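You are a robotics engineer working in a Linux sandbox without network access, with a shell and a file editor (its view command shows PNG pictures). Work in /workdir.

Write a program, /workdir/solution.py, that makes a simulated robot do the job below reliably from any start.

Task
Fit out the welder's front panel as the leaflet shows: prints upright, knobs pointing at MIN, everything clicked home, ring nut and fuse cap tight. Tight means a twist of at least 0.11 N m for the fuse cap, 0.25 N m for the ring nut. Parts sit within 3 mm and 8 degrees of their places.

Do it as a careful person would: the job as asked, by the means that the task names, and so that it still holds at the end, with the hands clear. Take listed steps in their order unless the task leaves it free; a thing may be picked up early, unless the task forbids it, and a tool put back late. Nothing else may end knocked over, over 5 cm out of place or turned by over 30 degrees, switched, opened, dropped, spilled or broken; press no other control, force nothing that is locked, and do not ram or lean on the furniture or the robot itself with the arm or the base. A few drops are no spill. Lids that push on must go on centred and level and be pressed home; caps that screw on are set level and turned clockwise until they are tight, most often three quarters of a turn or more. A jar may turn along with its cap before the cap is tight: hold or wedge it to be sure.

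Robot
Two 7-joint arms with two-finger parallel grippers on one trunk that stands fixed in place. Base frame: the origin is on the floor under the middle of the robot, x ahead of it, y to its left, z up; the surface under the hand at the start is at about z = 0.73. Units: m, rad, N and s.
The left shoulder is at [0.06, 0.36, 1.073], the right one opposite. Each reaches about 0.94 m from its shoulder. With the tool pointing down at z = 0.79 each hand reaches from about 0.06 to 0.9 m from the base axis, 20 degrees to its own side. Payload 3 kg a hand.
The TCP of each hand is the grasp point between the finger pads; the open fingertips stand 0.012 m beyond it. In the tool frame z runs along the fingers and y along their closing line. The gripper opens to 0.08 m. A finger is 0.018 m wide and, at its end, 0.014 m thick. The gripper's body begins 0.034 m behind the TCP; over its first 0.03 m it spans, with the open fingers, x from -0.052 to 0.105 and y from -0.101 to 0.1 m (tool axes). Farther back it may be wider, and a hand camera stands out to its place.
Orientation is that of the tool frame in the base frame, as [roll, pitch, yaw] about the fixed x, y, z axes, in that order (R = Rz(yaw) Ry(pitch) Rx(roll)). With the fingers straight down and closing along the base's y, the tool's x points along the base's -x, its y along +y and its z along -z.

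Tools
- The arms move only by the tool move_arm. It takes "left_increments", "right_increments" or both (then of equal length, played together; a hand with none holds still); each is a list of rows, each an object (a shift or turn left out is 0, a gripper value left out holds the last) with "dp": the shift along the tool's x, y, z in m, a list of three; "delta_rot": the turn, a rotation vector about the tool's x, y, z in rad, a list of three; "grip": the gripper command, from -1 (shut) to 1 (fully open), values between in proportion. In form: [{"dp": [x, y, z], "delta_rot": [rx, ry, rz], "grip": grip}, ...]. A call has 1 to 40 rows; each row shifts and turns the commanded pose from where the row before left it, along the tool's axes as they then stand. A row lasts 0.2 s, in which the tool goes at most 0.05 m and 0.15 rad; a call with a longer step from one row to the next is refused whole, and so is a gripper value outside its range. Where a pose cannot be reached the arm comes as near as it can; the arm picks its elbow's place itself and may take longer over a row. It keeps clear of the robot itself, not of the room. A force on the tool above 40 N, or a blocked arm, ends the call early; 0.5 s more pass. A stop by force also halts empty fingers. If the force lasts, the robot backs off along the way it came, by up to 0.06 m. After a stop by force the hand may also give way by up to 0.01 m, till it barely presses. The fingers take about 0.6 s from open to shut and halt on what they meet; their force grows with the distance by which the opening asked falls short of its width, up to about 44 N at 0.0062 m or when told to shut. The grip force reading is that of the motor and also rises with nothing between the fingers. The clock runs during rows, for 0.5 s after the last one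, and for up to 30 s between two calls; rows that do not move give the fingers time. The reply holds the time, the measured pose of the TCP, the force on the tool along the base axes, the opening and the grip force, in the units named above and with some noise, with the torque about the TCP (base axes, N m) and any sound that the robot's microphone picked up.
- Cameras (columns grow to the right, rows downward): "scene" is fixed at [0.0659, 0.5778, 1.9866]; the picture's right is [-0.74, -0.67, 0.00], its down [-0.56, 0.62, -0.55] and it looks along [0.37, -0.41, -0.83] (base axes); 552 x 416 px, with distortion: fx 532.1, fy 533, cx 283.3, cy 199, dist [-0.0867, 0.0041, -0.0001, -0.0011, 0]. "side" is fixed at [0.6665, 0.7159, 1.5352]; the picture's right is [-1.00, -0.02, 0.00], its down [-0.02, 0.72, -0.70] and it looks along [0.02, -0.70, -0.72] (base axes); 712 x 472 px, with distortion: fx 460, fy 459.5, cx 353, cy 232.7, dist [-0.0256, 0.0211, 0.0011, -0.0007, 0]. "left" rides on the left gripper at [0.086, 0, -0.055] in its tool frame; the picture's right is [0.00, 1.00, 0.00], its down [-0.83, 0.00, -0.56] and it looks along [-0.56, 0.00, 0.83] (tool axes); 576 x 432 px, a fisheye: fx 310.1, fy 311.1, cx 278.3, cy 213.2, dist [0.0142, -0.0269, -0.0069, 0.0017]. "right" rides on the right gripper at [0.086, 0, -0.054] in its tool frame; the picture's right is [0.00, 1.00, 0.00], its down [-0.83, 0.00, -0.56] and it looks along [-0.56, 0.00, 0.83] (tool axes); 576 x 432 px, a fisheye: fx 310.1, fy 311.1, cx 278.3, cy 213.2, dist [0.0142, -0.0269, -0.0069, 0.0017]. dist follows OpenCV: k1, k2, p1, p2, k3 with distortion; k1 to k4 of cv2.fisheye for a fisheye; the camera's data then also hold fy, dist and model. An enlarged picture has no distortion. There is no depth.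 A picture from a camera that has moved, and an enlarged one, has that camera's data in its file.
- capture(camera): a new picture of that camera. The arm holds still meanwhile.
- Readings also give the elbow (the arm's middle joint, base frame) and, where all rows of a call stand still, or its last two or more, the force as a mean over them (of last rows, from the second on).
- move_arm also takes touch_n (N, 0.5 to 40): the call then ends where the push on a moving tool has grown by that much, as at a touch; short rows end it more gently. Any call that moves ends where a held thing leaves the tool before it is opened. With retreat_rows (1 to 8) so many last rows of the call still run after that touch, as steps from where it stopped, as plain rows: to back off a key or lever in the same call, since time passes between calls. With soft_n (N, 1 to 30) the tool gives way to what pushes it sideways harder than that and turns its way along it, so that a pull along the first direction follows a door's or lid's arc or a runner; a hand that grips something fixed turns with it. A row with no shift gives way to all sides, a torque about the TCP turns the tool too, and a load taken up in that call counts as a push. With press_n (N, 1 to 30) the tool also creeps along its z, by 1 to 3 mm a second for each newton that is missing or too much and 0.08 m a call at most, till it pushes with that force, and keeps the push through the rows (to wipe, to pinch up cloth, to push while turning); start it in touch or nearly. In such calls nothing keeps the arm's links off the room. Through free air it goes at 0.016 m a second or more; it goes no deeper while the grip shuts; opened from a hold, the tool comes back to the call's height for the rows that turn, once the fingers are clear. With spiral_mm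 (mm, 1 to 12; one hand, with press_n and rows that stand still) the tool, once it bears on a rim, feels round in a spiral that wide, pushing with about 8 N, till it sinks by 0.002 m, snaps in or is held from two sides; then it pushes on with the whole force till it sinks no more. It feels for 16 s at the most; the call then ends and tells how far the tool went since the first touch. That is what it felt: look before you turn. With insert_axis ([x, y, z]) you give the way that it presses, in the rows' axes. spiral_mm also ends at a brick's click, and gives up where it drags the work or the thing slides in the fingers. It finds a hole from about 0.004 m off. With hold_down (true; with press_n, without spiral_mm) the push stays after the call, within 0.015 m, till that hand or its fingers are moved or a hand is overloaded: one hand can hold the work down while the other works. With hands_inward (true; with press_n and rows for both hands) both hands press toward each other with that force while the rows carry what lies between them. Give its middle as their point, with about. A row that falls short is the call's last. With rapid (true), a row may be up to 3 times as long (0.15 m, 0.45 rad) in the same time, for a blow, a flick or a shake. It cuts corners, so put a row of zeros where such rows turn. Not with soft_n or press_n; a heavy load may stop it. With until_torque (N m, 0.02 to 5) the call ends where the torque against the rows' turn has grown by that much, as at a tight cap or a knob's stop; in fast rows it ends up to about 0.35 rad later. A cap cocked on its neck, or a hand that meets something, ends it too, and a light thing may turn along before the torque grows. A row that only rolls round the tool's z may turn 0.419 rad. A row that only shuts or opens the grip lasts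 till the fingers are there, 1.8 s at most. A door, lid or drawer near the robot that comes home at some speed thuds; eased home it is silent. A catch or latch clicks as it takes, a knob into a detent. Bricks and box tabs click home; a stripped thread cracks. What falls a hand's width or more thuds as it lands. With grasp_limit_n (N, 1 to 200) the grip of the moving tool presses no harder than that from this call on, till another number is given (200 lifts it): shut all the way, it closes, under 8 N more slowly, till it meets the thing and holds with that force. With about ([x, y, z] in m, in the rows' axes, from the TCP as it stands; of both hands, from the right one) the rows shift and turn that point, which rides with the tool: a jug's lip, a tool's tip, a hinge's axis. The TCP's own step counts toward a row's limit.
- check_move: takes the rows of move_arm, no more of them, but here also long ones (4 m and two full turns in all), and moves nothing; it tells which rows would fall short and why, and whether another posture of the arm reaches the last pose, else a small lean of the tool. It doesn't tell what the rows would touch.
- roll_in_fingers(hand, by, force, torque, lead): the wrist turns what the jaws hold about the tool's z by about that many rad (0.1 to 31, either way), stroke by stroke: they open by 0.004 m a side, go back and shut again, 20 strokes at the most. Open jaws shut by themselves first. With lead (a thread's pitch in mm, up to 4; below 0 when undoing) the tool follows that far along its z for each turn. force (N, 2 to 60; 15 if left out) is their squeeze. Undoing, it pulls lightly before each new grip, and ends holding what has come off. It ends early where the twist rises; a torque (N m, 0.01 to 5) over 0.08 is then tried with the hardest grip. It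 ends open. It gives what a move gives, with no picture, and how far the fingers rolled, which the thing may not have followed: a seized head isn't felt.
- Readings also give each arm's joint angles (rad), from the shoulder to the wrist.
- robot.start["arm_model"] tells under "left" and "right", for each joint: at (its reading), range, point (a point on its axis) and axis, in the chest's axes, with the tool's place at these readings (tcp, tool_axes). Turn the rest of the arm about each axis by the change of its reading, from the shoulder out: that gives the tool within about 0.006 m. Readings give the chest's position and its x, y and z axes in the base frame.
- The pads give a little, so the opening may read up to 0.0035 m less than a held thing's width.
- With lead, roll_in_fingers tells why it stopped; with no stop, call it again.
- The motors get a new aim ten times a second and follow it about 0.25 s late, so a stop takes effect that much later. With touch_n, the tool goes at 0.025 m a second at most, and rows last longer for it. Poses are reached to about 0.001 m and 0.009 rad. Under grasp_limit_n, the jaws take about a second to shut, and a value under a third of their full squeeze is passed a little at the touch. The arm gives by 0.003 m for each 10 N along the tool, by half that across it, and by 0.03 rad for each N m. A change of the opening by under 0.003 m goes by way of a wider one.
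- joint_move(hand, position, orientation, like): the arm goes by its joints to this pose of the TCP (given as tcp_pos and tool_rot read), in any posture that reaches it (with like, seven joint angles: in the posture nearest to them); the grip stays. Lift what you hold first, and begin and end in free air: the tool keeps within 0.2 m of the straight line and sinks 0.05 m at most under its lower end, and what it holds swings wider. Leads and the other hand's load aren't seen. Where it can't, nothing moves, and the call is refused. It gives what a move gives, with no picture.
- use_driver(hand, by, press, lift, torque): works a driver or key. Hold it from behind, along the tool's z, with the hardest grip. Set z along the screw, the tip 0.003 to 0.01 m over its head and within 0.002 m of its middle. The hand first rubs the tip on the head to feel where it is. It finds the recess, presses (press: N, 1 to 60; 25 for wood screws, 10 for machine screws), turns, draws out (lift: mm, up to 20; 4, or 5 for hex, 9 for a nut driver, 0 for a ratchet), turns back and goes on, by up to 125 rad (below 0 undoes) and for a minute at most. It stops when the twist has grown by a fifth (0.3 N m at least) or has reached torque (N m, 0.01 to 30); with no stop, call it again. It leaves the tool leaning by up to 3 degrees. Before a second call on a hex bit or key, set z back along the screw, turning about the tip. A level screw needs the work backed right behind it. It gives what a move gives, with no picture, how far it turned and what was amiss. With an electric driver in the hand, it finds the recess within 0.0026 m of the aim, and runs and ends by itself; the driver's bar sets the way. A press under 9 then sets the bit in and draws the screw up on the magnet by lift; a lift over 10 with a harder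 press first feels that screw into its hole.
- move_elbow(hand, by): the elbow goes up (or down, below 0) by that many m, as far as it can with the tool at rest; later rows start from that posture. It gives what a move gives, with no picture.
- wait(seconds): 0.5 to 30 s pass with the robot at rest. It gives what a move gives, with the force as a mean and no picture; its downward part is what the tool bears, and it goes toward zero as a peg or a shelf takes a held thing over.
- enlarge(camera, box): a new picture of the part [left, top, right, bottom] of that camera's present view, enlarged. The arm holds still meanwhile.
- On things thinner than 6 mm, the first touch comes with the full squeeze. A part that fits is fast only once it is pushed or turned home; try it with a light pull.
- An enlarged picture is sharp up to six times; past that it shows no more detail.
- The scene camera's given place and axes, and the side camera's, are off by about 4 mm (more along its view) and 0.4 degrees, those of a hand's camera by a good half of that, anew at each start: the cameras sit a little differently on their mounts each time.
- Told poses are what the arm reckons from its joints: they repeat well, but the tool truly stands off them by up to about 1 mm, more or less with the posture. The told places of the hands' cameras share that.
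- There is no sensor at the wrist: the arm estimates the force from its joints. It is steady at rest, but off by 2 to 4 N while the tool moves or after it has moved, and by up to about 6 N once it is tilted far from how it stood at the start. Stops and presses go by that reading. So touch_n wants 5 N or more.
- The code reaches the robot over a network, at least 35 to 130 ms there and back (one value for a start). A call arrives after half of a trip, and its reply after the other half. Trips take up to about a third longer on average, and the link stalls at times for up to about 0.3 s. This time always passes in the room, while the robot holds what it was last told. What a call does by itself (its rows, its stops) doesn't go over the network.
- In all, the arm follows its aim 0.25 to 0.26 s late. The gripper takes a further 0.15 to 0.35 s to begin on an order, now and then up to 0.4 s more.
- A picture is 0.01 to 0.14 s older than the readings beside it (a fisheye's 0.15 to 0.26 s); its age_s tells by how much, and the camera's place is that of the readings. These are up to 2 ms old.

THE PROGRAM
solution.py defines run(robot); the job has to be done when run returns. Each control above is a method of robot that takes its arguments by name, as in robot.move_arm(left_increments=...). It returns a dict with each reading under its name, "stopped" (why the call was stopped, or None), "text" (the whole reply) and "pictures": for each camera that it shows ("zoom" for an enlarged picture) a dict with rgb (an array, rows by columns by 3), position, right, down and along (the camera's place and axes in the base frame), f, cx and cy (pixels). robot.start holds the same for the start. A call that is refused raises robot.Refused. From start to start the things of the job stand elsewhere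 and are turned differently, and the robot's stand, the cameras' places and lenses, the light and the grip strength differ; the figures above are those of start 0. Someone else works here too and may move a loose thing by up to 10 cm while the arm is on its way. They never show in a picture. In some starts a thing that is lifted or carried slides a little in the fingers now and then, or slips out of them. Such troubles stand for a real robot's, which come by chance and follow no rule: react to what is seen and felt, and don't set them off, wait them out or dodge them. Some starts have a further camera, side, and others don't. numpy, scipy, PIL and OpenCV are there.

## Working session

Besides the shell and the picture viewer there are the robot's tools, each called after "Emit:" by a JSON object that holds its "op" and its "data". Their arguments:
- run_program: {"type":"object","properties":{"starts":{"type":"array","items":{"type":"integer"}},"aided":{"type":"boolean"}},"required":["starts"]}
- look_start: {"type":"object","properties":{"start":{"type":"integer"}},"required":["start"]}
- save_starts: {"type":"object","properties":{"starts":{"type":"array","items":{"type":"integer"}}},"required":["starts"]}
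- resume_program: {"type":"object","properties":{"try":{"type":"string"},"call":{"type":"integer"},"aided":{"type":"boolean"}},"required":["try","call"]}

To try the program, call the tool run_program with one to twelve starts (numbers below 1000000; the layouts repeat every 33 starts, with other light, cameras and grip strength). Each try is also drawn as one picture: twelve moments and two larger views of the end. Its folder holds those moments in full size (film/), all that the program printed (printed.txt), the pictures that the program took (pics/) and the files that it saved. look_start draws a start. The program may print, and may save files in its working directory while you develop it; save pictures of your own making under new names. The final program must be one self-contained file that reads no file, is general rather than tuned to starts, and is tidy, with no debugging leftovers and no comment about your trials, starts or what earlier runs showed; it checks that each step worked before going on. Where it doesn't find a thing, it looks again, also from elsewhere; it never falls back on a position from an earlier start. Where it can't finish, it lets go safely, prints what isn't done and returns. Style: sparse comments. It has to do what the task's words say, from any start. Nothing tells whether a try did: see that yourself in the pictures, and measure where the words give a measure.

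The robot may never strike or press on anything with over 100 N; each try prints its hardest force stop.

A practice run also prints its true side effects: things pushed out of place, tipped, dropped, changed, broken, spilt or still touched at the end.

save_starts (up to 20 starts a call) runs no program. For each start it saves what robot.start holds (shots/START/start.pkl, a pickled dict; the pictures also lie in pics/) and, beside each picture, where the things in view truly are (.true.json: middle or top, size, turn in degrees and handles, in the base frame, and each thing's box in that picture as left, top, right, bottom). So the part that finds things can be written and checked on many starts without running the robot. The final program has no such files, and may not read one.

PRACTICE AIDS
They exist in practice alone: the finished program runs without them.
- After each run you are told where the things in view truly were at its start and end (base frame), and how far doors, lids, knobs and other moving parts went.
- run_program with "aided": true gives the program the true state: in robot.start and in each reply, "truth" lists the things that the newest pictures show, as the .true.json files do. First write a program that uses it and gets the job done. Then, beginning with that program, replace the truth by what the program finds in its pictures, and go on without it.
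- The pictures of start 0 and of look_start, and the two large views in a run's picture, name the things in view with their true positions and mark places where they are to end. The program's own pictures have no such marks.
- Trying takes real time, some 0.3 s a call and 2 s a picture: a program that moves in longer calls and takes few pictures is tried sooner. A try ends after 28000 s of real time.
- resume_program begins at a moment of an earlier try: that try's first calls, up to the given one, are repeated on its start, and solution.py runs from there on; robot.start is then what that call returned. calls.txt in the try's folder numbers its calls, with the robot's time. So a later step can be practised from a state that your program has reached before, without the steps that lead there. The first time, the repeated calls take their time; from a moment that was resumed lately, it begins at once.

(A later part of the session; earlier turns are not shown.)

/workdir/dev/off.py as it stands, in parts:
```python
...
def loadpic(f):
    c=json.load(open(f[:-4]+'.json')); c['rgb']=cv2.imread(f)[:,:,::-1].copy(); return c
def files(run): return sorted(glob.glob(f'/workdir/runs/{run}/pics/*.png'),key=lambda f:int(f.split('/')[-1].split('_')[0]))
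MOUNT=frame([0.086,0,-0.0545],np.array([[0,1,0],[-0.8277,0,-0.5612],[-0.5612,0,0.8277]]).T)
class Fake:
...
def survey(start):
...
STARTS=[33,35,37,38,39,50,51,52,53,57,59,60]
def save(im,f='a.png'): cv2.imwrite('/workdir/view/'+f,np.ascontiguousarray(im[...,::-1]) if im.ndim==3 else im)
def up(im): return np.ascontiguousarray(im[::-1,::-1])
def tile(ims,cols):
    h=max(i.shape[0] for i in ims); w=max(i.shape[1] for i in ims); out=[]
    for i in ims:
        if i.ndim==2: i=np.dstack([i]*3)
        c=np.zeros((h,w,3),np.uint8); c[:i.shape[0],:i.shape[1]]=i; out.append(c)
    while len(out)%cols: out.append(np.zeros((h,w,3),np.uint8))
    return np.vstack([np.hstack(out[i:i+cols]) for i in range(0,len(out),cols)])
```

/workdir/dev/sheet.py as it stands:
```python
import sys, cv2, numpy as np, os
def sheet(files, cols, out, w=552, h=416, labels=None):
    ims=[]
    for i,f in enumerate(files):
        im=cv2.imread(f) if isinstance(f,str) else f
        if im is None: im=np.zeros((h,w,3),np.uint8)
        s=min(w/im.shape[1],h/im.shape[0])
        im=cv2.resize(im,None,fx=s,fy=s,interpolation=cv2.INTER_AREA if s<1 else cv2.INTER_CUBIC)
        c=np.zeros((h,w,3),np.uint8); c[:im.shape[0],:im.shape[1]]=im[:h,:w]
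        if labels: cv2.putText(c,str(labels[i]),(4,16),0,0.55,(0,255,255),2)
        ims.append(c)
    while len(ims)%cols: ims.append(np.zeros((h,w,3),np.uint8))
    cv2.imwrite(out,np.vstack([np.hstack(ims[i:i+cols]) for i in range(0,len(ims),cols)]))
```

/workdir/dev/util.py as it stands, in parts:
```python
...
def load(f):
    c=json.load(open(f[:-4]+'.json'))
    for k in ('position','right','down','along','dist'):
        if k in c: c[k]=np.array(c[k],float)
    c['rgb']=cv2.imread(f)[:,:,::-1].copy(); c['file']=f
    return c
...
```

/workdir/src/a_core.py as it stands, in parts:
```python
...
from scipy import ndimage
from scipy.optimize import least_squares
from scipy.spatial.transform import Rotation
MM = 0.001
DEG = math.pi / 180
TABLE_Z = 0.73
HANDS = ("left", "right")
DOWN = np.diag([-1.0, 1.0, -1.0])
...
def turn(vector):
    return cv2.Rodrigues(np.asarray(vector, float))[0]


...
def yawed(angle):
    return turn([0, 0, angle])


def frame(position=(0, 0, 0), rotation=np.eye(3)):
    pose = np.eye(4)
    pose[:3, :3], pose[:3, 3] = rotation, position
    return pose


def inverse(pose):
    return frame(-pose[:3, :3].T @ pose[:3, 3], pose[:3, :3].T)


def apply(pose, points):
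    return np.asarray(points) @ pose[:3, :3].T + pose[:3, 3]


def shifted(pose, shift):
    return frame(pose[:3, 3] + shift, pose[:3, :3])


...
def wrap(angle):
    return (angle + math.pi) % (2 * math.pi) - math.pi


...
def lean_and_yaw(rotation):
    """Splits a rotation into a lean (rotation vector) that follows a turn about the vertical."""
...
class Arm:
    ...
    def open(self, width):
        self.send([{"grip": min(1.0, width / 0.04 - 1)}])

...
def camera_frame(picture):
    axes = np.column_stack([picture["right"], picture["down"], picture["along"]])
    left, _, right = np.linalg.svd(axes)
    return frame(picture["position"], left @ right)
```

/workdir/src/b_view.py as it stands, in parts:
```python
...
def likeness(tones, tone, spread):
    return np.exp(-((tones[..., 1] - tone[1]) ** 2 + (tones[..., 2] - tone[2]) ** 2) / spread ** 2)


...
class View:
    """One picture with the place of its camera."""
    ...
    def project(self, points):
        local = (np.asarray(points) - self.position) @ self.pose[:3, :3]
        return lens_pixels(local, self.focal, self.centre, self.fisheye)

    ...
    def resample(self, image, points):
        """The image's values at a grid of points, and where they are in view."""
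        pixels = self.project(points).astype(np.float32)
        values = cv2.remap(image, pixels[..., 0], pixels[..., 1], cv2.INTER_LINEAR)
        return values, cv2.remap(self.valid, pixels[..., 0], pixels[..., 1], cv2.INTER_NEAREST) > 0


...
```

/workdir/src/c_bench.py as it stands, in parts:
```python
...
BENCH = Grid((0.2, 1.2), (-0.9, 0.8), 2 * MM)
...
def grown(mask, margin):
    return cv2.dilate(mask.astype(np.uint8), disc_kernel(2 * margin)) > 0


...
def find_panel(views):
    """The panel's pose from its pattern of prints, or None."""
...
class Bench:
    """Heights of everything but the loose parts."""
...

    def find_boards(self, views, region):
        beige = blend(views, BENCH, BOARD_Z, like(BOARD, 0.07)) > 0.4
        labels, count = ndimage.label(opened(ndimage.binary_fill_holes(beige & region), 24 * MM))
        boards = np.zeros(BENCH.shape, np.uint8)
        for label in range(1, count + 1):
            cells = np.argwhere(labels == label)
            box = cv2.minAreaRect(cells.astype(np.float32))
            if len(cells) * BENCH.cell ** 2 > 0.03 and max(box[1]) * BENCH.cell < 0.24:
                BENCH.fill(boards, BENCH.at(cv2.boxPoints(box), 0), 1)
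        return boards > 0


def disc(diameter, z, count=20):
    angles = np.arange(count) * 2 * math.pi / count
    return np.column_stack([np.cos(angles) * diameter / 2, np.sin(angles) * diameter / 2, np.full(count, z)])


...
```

View /workdir/view/a.png

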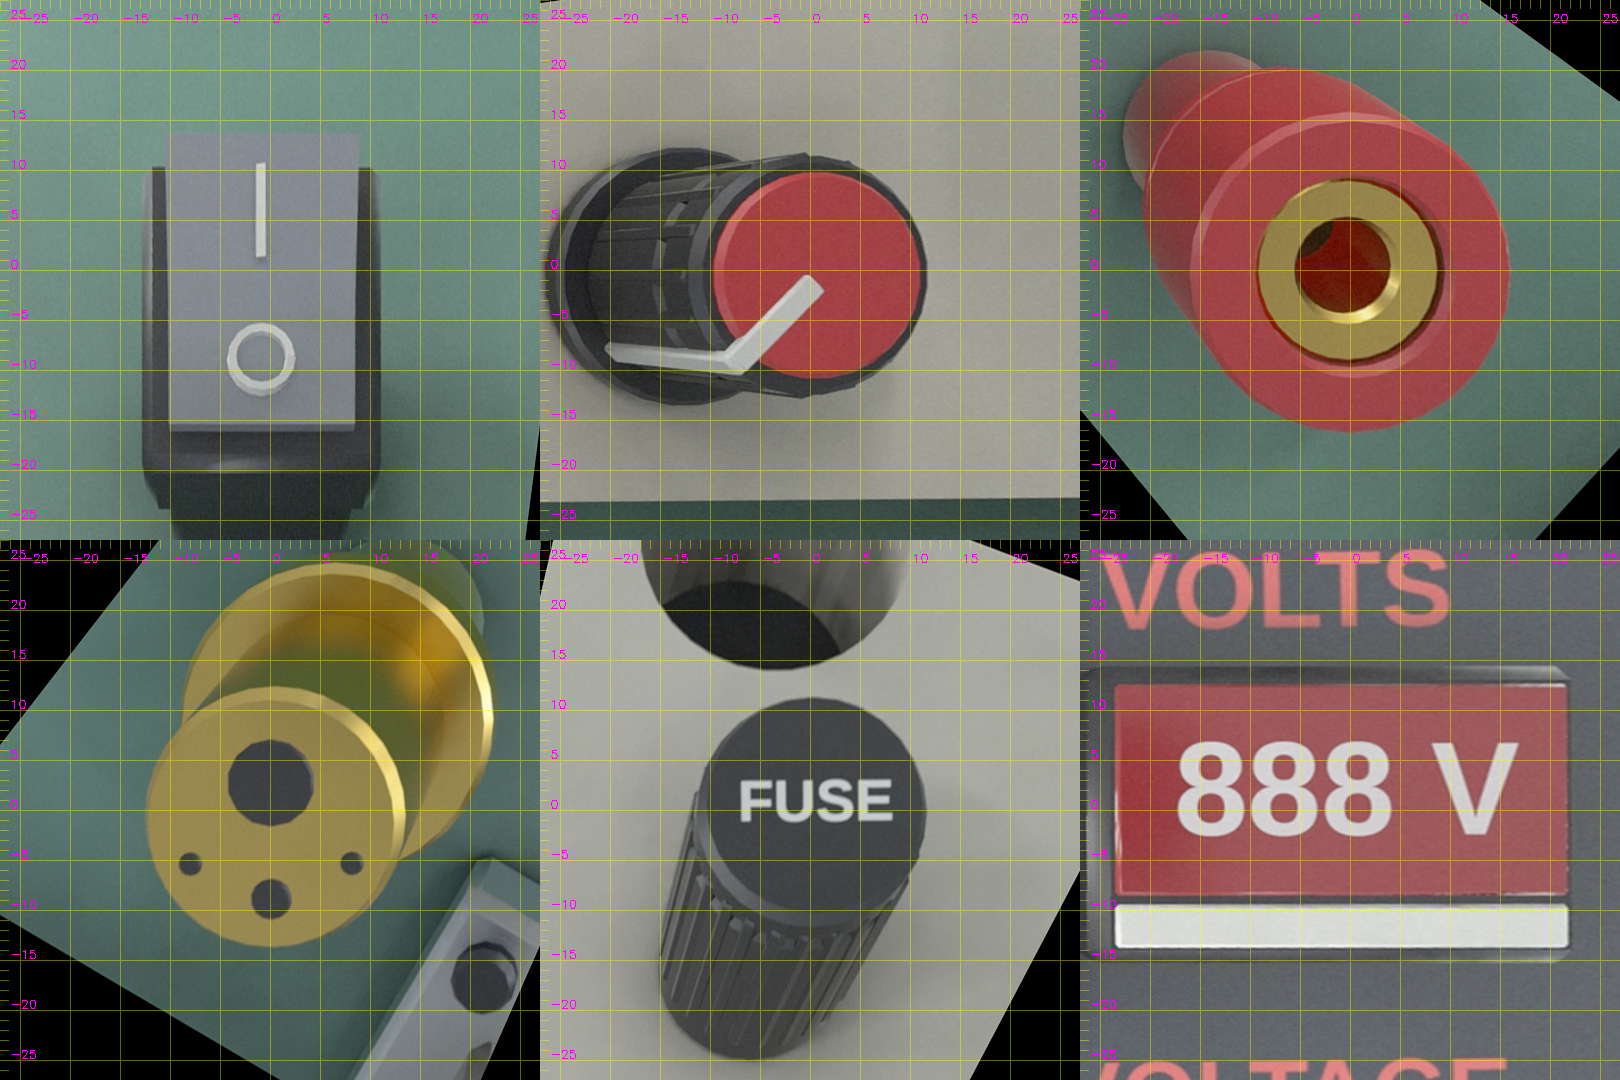

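```bash
cd /workdir; cat > src/d_parts.py <<'EOF'


# ---------------------------------------------------------------- the parts

NEUTRAL = np.array([0.29, 0.11])
# Tone (brightness, two hues), and its spread in brightness, in saturation and across it.
MATERIALS = {
    "black": ((-0.65, 0.27, 0.10), (0.38, 0.07, 0.07)),
    "grey": ((0.10, 0.27, 0.14), (0.35, 0.05, 0.05)),
    "white": ((0.70, 0.30, 0.08), (0.28, 0.07, 0.07)),
    "steel": ((0.25, 0.26, 0.10), (0.50, 0.07, 0.07)),
    "cream": ((0.35, 0.35, -0.08), (0.35, 0.07, 0.07)),
    "red": ((-0.35, 1.05, 0.10), (0.40, 0.30, 0.11)),
    "blue": ((-0.15, -0.10, 0.85), (0.40, 0.32, 0.12)),
    "green": ((-0.25, -0.55, -0.45), (0.40, 0.26, 0.12)),
    "yellow": ((0.05, 0.52, -0.90), (0.40, 0.32, 0.10)),
    "brass": ((-0.05, 0.48, -0.70), (0.50, 0.30, 0.16)),
    "orange": ((-0.10, 0.88, -0.50), (0.40, 0.28, 0.10)),
}


def oblong(width, depth, z, x=0.0, y=0.0):
    return np.array([(x + a * width / 2, y + b * depth / 2, z) for a, b in ((1, 1), (-1, 1), (-1, -1), (1, -1))])


def stroke(x0, y0, x1, y1, width, z):
    along = np.array([x1 - x0, y1 - y0, 0.0])
    across = np.cross((0, 0, 1), along) / np.linalg.norm(along) * width / 2
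    start = np.array([x0, y0, z])
    return np.array([start - across, start + along - across, start + along + across, start + across])


def solid(material, *outlines, marks=()):
    """A convex body with flat marks on it; a mark's corners run anticlockwise as seen from outside."""
    return material, np.vstack(outlines), marks


def drum(material, diameter, bottom, top, chamfer=0.0, marks=()):
    foot = [disc(diameter - 2 * chamfer, bottom)] if chamfer else []
    return solid(material, *foot, disc(diameter, bottom + chamfer), disc(diameter, top), marks=marks)


class Shape:
    """A part as a stack of convex bodies, in mm from the middle of its foot, its print along y."""

    def __init__(self, *solids, square=False, turned=False):
        self.square, self.turned = square, turned or square
        self.materials = sorted({s[0] for s in solids} | {m[0] for s in solids for m in s[2]} - {"any"})
        label = {name: i + 1 for i, name in enumerate(self.materials)} | {"any": 0}
        chunks, self.solids = [], []

        def keep(points):
            first = sum(map(len, chunks))
            chunks.append(points * MM)
            return slice(first, first + len(points))

        for material, points, marks in solids:
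            faces = [(label[name], keep(p), np.cross(p[1] - p[0], p[2] - p[1]), p[0] * MM) for name, p in marks]
            self.solids.append((label[material], keep(points), points[:, 2].min() * MM, faces))
        self.points = np.vstack(chunks)
        self.bodies = [self.points[span] for _, span, _, _ in self.solids]
        self.hull = np.vstack(self.bodies)
        self.middle = np.array([0, 0, self.hull[:, 2].max() / 2])
        self.radius = np.linalg.norm(self.hull - self.middle, axis=1).max()

    def draw(self, labels, pixels, eye):
        """Paints the materials as seen from eye (in the part's frame)."""
        pixels = (pixels * 16).astype(np.int32)
        below = [s for s in self.solids if s[2] < eye[2]]
        for label, span, _, faces in self.solids[:len(below) - 1 if below else None:-1] + below:
            cv2.fillConvexPoly(labels, cv2.convexHull(pixels[span]), label, shift=4)
            for mark, outline, normal, point in faces:
                if normal @ (eye - point) > 0:
                    cv2.fillConvexPoly(labels, pixels[outline], mark, shift=4)


def meter(colour):
    face = [(colour, oblong(45, 21, 24, y=2.5)), ("white", oblong(45, 4.2, 24, y=-11)),
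            ("any", oblong(21.5, 9.4, 24, -5.3, 2.6)), ("any", oblong(7, 9.4, 24, 13.7, 2.6))]
    return Shape(solid("black", oblong(42, 23, 0), oblong(44.4, 25.6, 1.5), oblong(44.4, 25.6, 17)),
                 solid("black", oblong(49, 30, 17), oblong(49, 30, 22), oblong(46, 27, 23.8), marks=face),
                 square=True)


def rocker(colour):
    def sloped(points):
        return points + np.outer(points[:, 1], (0, 0, 0.173))

    signs = [("ink", stroke(0, 2, 0, 10, 1, 27.3)), ("ink", disc(6.6, 27.3, 12) - (0, 7, 0)),
             (colour, disc(4.6, 27.3, 12) - (0, 7, 0))]
    return Shape(solid("black", oblong(18.6, 25.6, 0), oblong(21, 28, 1.5), oblong(21, 28, 17)),
                 solid("black", oblong(24.6, 31.6, 17), oblong(24.6, 31.6, 22.5), oblong(22.6, 29.6, 24)),
                 solid(colour, oblong(18.8, 26, 24), sloped(oblong(18.8, 26, 27.25)),
                       marks=[(name, sloped(points)) for name, points in signs]),
                 square=True)


def lens(colour):
    return Shape(drum("black", 12, 0, 17, 1.2), drum("steel", 16.5, 17, 23.5),
                 solid(colour, disc(14, 23.5), disc(13.5, 27), disc(10, 30)))


def terminal(colour):
    socket = [("brass", disc(18, 30)), ("any", disc(10, 30))]
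    return Shape(drum(colour, 22, 0, 17, 1.2), drum(colour, 31.4, 17, 30, marks=socket))


def knob(colour):
    side = np.array([(12, -1.1, 3.5), (12, 1.1, 3.5), (12, 1.1, 19), (12, -1.1, 19)])
    pointer = [("white", points @ yawed(225 * DEG).T) for points in (stroke(1, 0, 12, 0, 2.2, 19.2), side)]
    return Shape(drum("black", 28.6, 0, 3),
                 drum("black", 23.6, 3, 18.3, marks=[(colour, disc(20.6, 18.8)), *pointer]), turned=True)


def connector():
    holes = [("black", disc(d, 36, 12) + (x, y, 0))
             for x, y, d in ((0, 3.4, 8.5), (0, -8.2, 4), (-8, -4.7, 2.4), (8, -4.7, 2.4))]
    return Shape(drum("brass", 23, 0, 18, 1.2), drum("brass", 35.6, 18, 22),
                 drum("brass", 25.8, 22, 36, marks=holes), turned=True)


def fuse_cap():
    letters = [(-7.2, -1, -7.2, 3.2), (-7.2, 2.8, -4.3, 2.8), (-7.2, 1, -4.6, 1), (-3.1, -0.4, -3.1, 3.2),
               (-0.4, -0.4, -0.4, 3.2), (-2.9, -0.6, -0.6, -0.6), (1, 2.8, 3.5, 2.8), (0.9, 1.9, 3.6, 0.3),
               (0.8, -0.6, 3.4, -0.6), (4.9, -1, 4.9, 3.2), (4.9, 2.8, 7.6, 2.8), (4.9, 1.1, 7.4, 1.1),
               (4.9, -0.6, 7.7, -0.6)]
    return Shape(drum("black", 22.4, 0, 23, marks=[("ink", stroke(*s, 0.7, 23)) for s in letters]), turned=True)


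BUSH = Shape(drum("orange", 31, 0, 15, 1.2), drum("orange", 38.4, 15, 22, marks=[("any", disc(24, 22))]))
NUT = Shape(drum("black", 51.6, 0, 22, marks=[("any", disc(28, 22)), ("any", disc(41, 0)[::-1])]))
FUSE = Shape(drum("steel", 6, 0, 6), drum("cream", 5.4, 6, 26), drum("steel", 6, 26, 32))


class Part:
    def __init__(self, name, shape, hole, seat, entry, grip):
        """hole: x, y on the panel; seat, entry: its foot's height over the panel when home and when
        it first meets the hole; grip: the band of its height that the pads take (all mm)."""
        self.name, self.shape = name, shape
        self.hole, self.seat, self.entry = np.array(hole) * MM, seat * MM, entry * MM
        self.band = np.array(grip) * MM
        self.pose, self.mounted = None, False

    @property
    def middle(self):
        return apply(self.pose, self.shape.middle)


def leaflet_steps():
    return [
        Part("volt meter", meter("red"), (-88, 66), -17, 0, (17, 23)),
        Part("amp meter", meter("blue"), (-18, 66), -17, 0, (17, 23)),
        Part("gas rocker", rocker("grey"), (48, 66), -17, 0, (17, 23)),
        Part("power rocker", rocker("red"), (100, 66), -17, 0, (17, 23)),
        Part("ready lens", lens("green"), (48, 16), -17, 0, (17, 23.5)),
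        Part("overheat lens", lens("yellow"), (100, 16), -17, 0, (17, 23.5)),
        Part("insulating bush", BUSH, (32, -60), -5, 10, (15, 22)),
        Part("torch connector", connector(), (32, -60), -1, 17, (23, 36)),
        Part("ring nut", NUT, (32, -60), 8.3, 36, (2, 22)),
        Part("fuse", FUSE, (104, -56), -13, 8, (22, 32)),
        Part("fuse cap", fuse_cap(), (104, -56), 4.5, 19, (3, 23)),
        Part("plus terminal", terminal("red"), (-48, -66), -17, 0, (18, 30)),
        Part("minus terminal", terminal("black"), (-100, -66), -17, 0, (18, 30)),
        Part("voltage knob", knob("red"), (-88, 4), 2, 14, (4, 18)),
        Part("speed knob", knob("blue"), (-18, 4), 2, 14, (4, 18)),
    ]


# ---------------------------------------------------------------- fitting shapes to pictures

def material_density(tones, material):
    tone, spread = MATERIALS[material]
    hue = np.array(tone[1:]) - NEUTRAL
    x, y = hue / (np.linalg.norm(hue) + 1e-9)
    axes = np.float32([[1, 0, 0], [0, x, -y], [0, y, x]]) / np.float32(spread)
    distance = np.square((tones - np.float32(tone)) @ axes).sum(-1)
    return np.exp(-distance / 2) / np.float32(15.75 * np.prod(spread))


def surround_density(tones, surround):
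    """How common each pixel's tone is round about, in full light or in shadow."""
    step, low, size = np.array([0.12, 0.04, 0.04]), np.array([-2.2, -1.2, -1.8]), (32, 80, 80)
    bins = np.clip(((tones - low) / step).astype(int), 0, np.array(size) - 1)
    index = np.ravel_multi_index(tuple(np.moveaxis(bins, -1, 0)), size)
    counts = np.bincount(index[surround], minlength=np.prod(size)).reshape(size).astype(np.float32)
    counts[:-2] += 0.25 * counts[2:] + 0
    counts[:-4] += 0.10 * counts[4:]
    density = ndimage.gaussian_filter(counts, 0.9, truncate=3) / (counts.sum() + 1) / np.prod(step)
    return density.ravel()[index].astype(np.float32)


class Patch:
    """What one view shows round a place, laid on a plane through it, as evidence for each material."""

    def __init__(self, view, plane, reach, cell, bench=None):
        self.cell, self.half, self.local = cell, round(reach / cell), inverse(plane)
        self.eye, self.camera = view.position, apply(self.local, view.position)
        offsets = (np.indices((2 * self.half + 1,) * 2)[::-1] - self.half) * cell
        points = apply(plane, np.dstack([*offsets, 0 * offsets[0]]))
        shrink = cell * view.focal[0] / np.linalg.norm(self.camera)
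        tones = cv2.GaussianBlur(view.tones, (0, 0), 0.4 * shrink) if shrink > 1.5 else view.tones
        self.tones, self.seen = view.resample(tones, points)
        if bench is not None:
            self.seen &= bench.in_sight(points, view.position)
        self.surround = surround_density(self.tones, self.seen & (np.hypot(*offsets) > 0.8 * reach))
        self.maps, self.stacks = {}, {}
        self.index = np.arange(self.seen.size).reshape(self.seen.shape)

    def evidence(self, material):
        if material not in self.maps:
            if material == "ink":
                level = self.tones[..., 0]
                value = np.clip((level - cv2.GaussianBlur(level, (0, 0), 1.2 * MM / self.cell)) * 40, -2, 6)
            else:
                ratio = (material_density(self.tones, material) + 0.05) / (self.surround + 0.1)
                value = np.clip(np.log(ratio), -2, 2)
            self.maps[material] = (value * self.seen * (self.cell / MM) ** 2 / 2).astype(np.float32)
        return self.maps[material]

    def render(self, shape, pose):
        points = apply(self.local @ pose, shape.points)
        stretch = self.camera[2] / np.maximum(self.camera[2] - points[:, 2:], 0.01)
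        pixels = (self.camera[:2] + (points[:, :2] - self.camera[:2]) * stretch) / self.cell + self.half
        labels = np.zeros(self.seen.shape, np.uint8)
        shape.draw(labels, pixels, (self.eye - pose[:3, 3]) @ pose[:3, :3])
        return labels

    def score(self, shape, pose):
        """The area (mm2) that agrees with the shape, less the area that disagrees."""
        if shape not in self.stacks:
            maps = [self.evidence(name) for name in shape.materials]
            self.stacks[shape] = np.concatenate([0 * maps[0], *maps]).ravel()
        labels = self.render(shape, pose).ravel()
        inside = np.flatnonzero(labels)
        return float(self.stacks[shape][labels[inside] * np.intp(labels.size) + inside].sum())

    def area(self, shape, pose):
        return np.count_nonzero(self.render(shape, pose) * self.seen) * (self.cell / MM) ** 2

    def scores_around(self, shape, pose, span):
        """The score for every shift along the plane by up to span cells."""
        labels = self.render(shape, pose)[span:-span, span:-span]
        return sum(cv2.matchTemplate(self.evidence(name), np.float32(labels == i + 1), cv2.TM_CCORR)
                   for i, name in enumerate(shape.materials) if name != "ink")


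def total_score(patches, shape, pose):
    return sum(patch.score(shape, pose) for patch in patches) / len(patches)


def agreement(patches, shape, pose):
    """From -1 to 1: how well the pictures bear the pose out."""
    area = sum(patch.area(shape, pose) for patch in patches) / len(patches)
    return total_score(patches, shape, pose) / max(area, 20)


def nudged(shape, pose, change):
    """The pose shifted by change[:3] and turned by change[3:] about the shape's middle."""
    middle = apply(pose, shape.middle)
    rotation = turn(change[3:]) @ pose[:3, :3]
    return frame(middle + change[:3] - rotation @ shape.middle, rotation)


def refine(patches, shape, pose, freedoms, steps, penalty=lambda pose: 0.0):
    """Climbs to the best pose along the freedoms (rows of shift and turn), with ever smaller steps."""
    freedoms = np.array(freedoms, float) * ([1] * 3 + [1.5 / shape.radius] * 3)

    def cost(x):
        trial = nudged(shape, pose, x @ freedoms)
        return penalty(trial) - total_score(patches, shape, trial)

    for step in steps:
        simplex = np.vstack([np.zeros(len(freedoms)), np.eye(len(freedoms)) * step])
        options = {"initial_simplex": simplex - simplex.mean(0), "xatol": step / 12, "fatol": 1e9, "maxfev": 220}
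        result = minimize(cost, simplex[0], method="Nelder-Mead", options=options)
        if result.fun < cost(simplex[0]):
            pose = nudged(shape, pose, result.x @ freedoms)
    return pose


def freedoms_of(shape, pose, upright):
    spin = [np.r_[0, 0, 0, pose[:3, 2]]] if shape.turned else []
    if upright:
        return [*np.eye(6)[:2], *spin]
    return [*np.eye(6)[:3], np.r_[0, 0, 0, pose[:3, 0]], np.r_[0, 0, 0, pose[:3, 1]], *spin]


def best_spin(patches, shape, pose):
    if not shape.turned:
        return pose
    spins = (0, math.pi) if shape.square else np.arange(0, 360, 6) * DEG
    return max((pose @ frame(rotation=yawed(a)) for a in spins), key=lambda p: total_score(patches, shape, p))


def attitudes(shape, lying):
    """Rotations in which the shape may rest, for a first search."""
    if not lying:
        return [yawed(a * DEG) for a in range(0, 360, 15 if shape.square else 360)]
    spins = (0, 90, 180, 270) if shape.square else (0,)
    tilts = (100, 75) if shape.square else (30, 60, 80, 105, 130, 155)
    leaning = [yawed(a * DEG) @ turn([t * DEG, 0, 0]) @ yawed(s * DEG)
               for a in range(0, 360, 20) for t in tilts for s in spins]
    return leaning + [r @ DOWN for r in attitudes(shape, False)]


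def resting(shape, rotation, xy, floor):
    lowest = (shape.hull @ rotation[2]).min()
    return frame(np.r_[xy - (rotation @ shape.middle)[:2], floor - lowest], rotation)


def search(patches, shape, xy, floors, lying, span=12 * MM):
    """Resting poses near xy, the likeliest first. The patches lie on one level plane."""
    cell = patches[0].cell
    cells, found = round(span / cell), []
    for floor in floors:
        for rotation in attitudes(shape, lying):
            pose = resting(shape, rotation, xy, floor)
            _, score, _, place = cv2.minMaxLoc(sum(p.scores_around(shape, pose, cells) for p in patches))
            found.append((score, shifted(pose, np.r_[(np.array(place) - cells) * cell, 0])))
    return [pose for _, pose in sorted(found, key=lambda f: -f[0])]
EOF
sed -i 's/^from scipy.optimize import least_squares/from scipy.optimize import least_squares, minimize/' src/a_core.py
cat >> dev/off.py <<'EOF'
HE0={'right':np.array([1.65,-3.15,-0.39,-1.61,1.36,-2.65])/1000,'left':np.array([1.12,-0.52,-5.34,-2.14,-1.06,0.71])/1000}
def mkview(f,h,opening=.08,he=None,hues=None):
    a=Fake(h); p=loadpic(f); a.pose=camera_frame(p)@inverse(MOUNT); a.opening=opening
    if he is not None: a.correction=he
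    if hues is not None: a.mat_hues=list(hues)
    return View(p,a)
def overlay(v,shape,pose,size=300,rad=None,g=.7):
    c=apply(pose,shape.middle); d=v.position-c; d/=np.linalg.norm(d); x=np.cross(v.pose[:3,1],d); x/=np.linalg.norm(x)
    plane=frame(c,np.column_stack([x,np.cross(d,x),d])); rad=rad or shape.radius*1.35
    p=Patch(v,plane,rad,rad*2/size); off=(np.indices(p.seen.shape)[::-1]-p.half)*p.cell
    im,ok=v.resample(v.rgb,apply(plane,np.dstack([*off,0*off[0]]))); im=(255*(im/255.)**g).astype(np.uint8); im[~ok,0]=np.minimum(im[~ok,0].astype(int)+40,255)
    L=p.render(shape,pose); e=(L!=np.roll(L,1,0))|(L!=np.roll(L,1,1)); im[e]=(255,0,255); return im[:size,:size].copy()
def label(im,t,y=14): im=np.ascontiguousarray(im); cv2.putText(im,t,(3,y),0,.45,(255,255,0),1,cv2.LINE_AA); return im
PARTS={p.name:p for p in leaflet_steps()}; PARTS['panel fuse']=PARTS['fuse']
def truepose(t): return frame([*t['centre'][:2],t['foot_top_z'][0]],yawed(t['yaw']*DEG))
EOF
cat > /tmp/t.py <<'EOF'
exec(open('/workdir/dev/off.py').read())
import time
F=[f for f in files('007_start0') if '/000' not in f]
T={t['name']:t for t in json.load(open('/workdir/shots/0/pics/000_side.true.json'))['things']}
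names=['volt meter','gas rocker','voltage knob','plus terminal','ready lens','insulating bush','torch connector','ring nut','panel fuse','fuse cap']
hues={h:[] for h in HANDS}
for h in HANDS: hues[h]=mkview(f'/workdir/runs/007_start0/pics/000_{h}.png',h).arm.mat_hues
print(hues)
ims=[]
for i,n in enumerate(names):
    h='left' if i<4 else 'right'; v=mkview(F[i*5],h,he=HE0[h],hues=hues[h]); sh=PARTS[n].shape; tp=truepose(T[n])
    t0=time.time()
    c=apply(tp,sh.middle); P=[Patch(v,frame(c),sh.radius*1.7+.012,.001)]
    pose=search(P,sh,c[:2]+.003,[tp[2,3]],False)[0]; t1=time.time()
    P=[Patch(v,frame(c),sh.radius*1.7,sh.radius/70)]
    pose=refine(P,sh,pose,np.eye(6)[:2],[.001]); pose=best_spin(P,sh,pose); pose=refine(P,sh,pose,freedoms_of(sh,pose,True),[.001,.0004])
    print(n,(pose[:3,3]-tp[:3,3])*1000,round(wrap(lean_and_yaw(pose[:3,:3])[1]-T[n]['yaw']*DEG)/DEG,1),round(agreement(P,sh,pose),2),round(t1-t0,2),round(time.time()-t1,2))
    ims.append(overlay(v,sh,pose,340))
save(tile(ims,5))
EOF
rm view/a.png; python3 /tmp/t.py
```

```text
{'left': [array([-0.326, -0.093], dtype=float32)], 'right': [array([-0.332, -0.074], dtype=float32)]}
volt meter [0.534 1.204 0.   ] -0.0 0.8 0.12 0.07
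gas rocker [-0.841  0.348  0.   ] -0.1 1.0 0.06 0.07
voltage knob [ 0.493 -0.532  0.   ] 2.5 0.89 0.02 0.08
plus terminal [-0.111  0.006  0.   ] -43.0 0.44 0.02 0.05
ready lens [ 1.642 -0.006  0.   ] 150.0 0.41 0.02 0.05
insulating bush [-1.039 -0.196  0.   ] -100.0 0.19 0.02 0.05
torch connector [0.684 0.641 0.   ] 0.8 0.33 0.02 0.08
ring nut [ 1.06  -0.194  0.   ] 85.0 0.64 0.02 0.05
panel fuse [1.062 0.049 0.   ] 85.0 -0.54 0.02 0.05
fuse cap [ 0.006 -0.273  0.   ] 1.0 1.01 0.02 0.08
```

View /workdir/view/a.png

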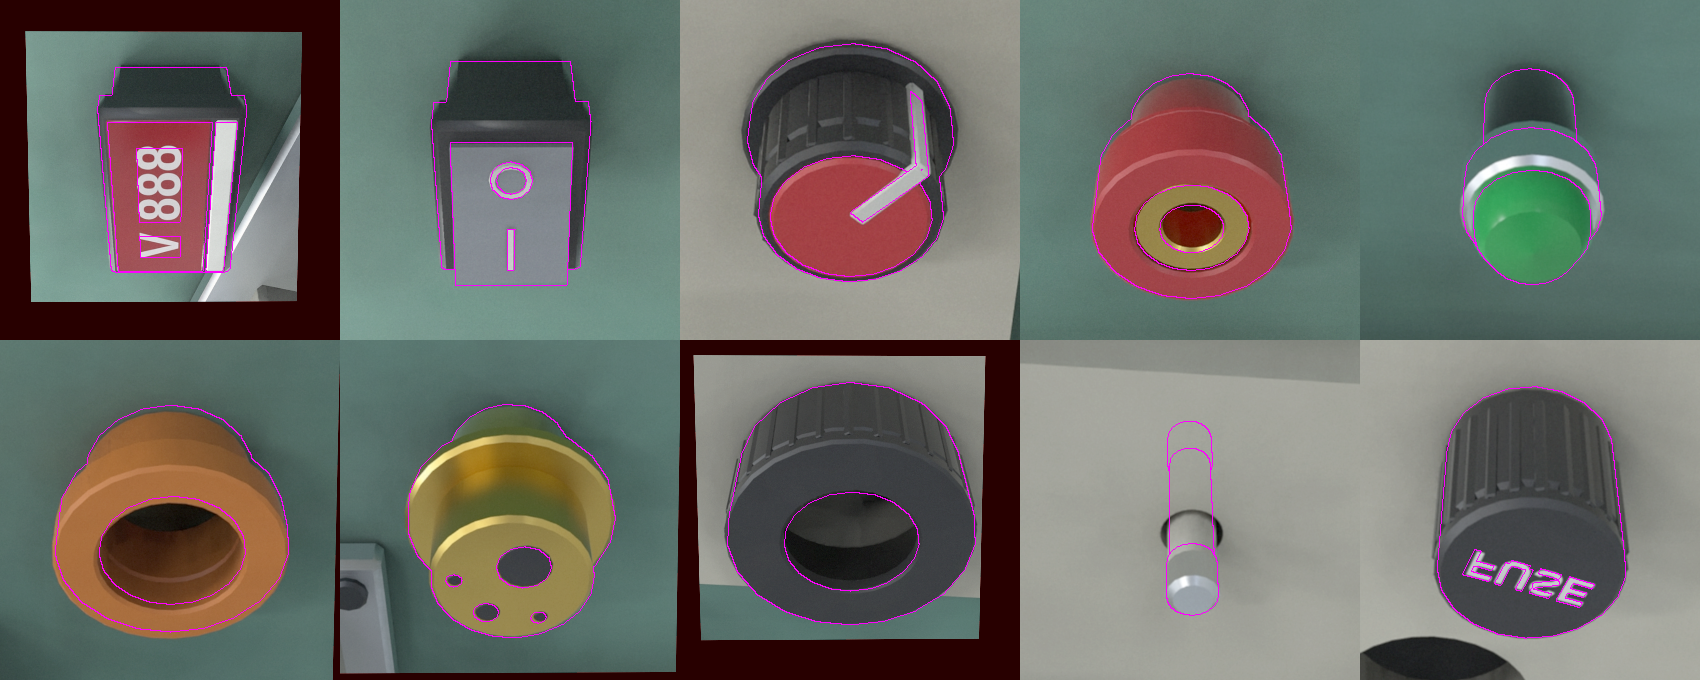

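```bash
cd /workdir; sed -i 's/return im\[:size,:size\].copy()/return im[:size,:size][:,::-1].copy()/' dev/off.py
python3 - <<'EOF'
s=open('src/c_bench.py').read()
s=s.replace('''    def find_boards(''','''    def height(self, points, heights=None):
        heights = self.floor if heights is None else heights
        cells = np.round(BENCH.cells(points)).astype(int)
        return heights[np.clip(cells[..., 0], 0, BENCH.shape[0] - 1), np.clip(cells[..., 1], 0, BENCH.shape[1] - 1)]

    def in_sight(self, points, eye):
        rays = eye - points
        rays /= np.linalg.norm(rays, axis=-1, keepdims=True)
        clear = np.ones(points.shape[:-1], bool)
        for distance in (0.004, 0.012, 0.022, 0.035, 0.08, 0.15):
            passing = points + rays * distance
            clear &= passing[..., 2] > self.height(passing) - 2 * MM
        return clear

    def find_boards(''')
open('src/c_bench.py','w').write(s)
s=open('src/d_parts.py').read()
s=s.replace("""        if bench is not None:
            self.seen &= bench.in_sight(points, view.position)
        self.surround = surround_density(self.tones, self.seen & (np.hypot(*offsets) > 0.8 * reach))
""","""        self.surround = surround_density(self.tones, self.seen & (np.hypot(*offsets) > 0.8 * reach))
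        if bench is not None:
            rays = self.eye - points
            share = ((plane[:3, 3] - points) * rays).sum(-1) / np.square(rays).sum(-1)
            self.seen &= bench.in_sight(points + rays * share[..., None], self.eye)
""")
s=s.replace("        self.index = np.arange(self.seen.size).reshape(self.seen.shape)\n","")
open('src/d_parts.py','w').write(s)
EOF
cat > src/e_find.py <<'EOF'


def standing_out(views, bench):
    """For each cell, how surely something stands there on the mat, a board or the panel."""
    cells = np.argwhere(~grown(bench.foreign | (bench.floor > 1.5), 6 * MM))
    where = tuple(cells.T)
    sure = np.zeros(BENCH.shape, np.float32)
    oddness = []
    for view in views:
        tones = view.tones
        mat = np.minimum(2 * likeness(tones, MAT, 0.12), 1)
        board = np.minimum(2 * likeness(tones, BOARD, 0.06), 1) * (tones[..., 0] > -0.3)
        panel = np.maximum(likeness(tones, PANEL_FACE, 0.2), likeness(tones, NEUTRAL_TONE, 0.2))
        oddness.append(np.float32(np.dstack([1 - np.maximum(mat, board), 1 - np.minimum(2 * panel, 1)])))
    for level in (9 * MM, 17 * MM):
        points = BENCH.at(cells, level)
        points[:, 2] += bench.floor[where]
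        total, weights = np.zeros(len(cells)), np.full(len(cells), 0.05)
        for view, odd in zip(views, oddness):
            rays = view.position - points
            steep = rays[:, 2] / np.linalg.norm(rays, axis=1)
            near = np.flatnonzero(steep > 0.65)
            columns, rows = np.round(view.project(points[near])).astype(int).T
            inside = (columns >= 0) & (columns < odd.shape[1]) & (rows >= 0) & (rows < odd.shape[0])
            near, rows, columns = near[inside], rows[inside], columns[inside]
            weight = steep[near] ** 4 * view.valid[rows, columns] * bench.in_sight(points[near], view.position)
            total[near] += weight * odd[rows, columns, bench.panel[where][near].astype(int)]
            weights[near] += weight
        sure[where] = np.maximum(sure[where], total / weights)
    sure[bench.jig & ~bench.panel & (bench.floor > TABLE_Z + 0.01)] = 0
    return sure
NEUTRAL_TONE=np.array([0,.29,.11])
EOF
cat > /tmp/t.py <<'EOF'
exec(open('/workdir/dev/off.py').read())
import time
ims=[];out={}
for s in STARTS:
    V,T=survey(s); P=find_panel(V); B=Bench(V,P); out[s]=(P,B)
    if s in (37,39,52,60,51,50):
        t0=time.time(); S=standing_out(V,B); print(time.time()-t0)
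        im=np.dstack([(S*255).astype(np.uint8)]*3); im[S>.75]=(255,120,0)
        ims.append(up(im[70:410,90:770]))
save(cv2.resize(tile(ims,2),None,fx=1.3,fy=1.3)); pickle.dump(out,open('/tmp/bench.pkl','wb'))
EOF
rm view/a.png; python3 /tmp/t.py
```

```text
1.1951320171356201
1.1606454849243164
1.1800291538238525
1.2686758041381836
1.4645569324493408
1.1272544860839844
```

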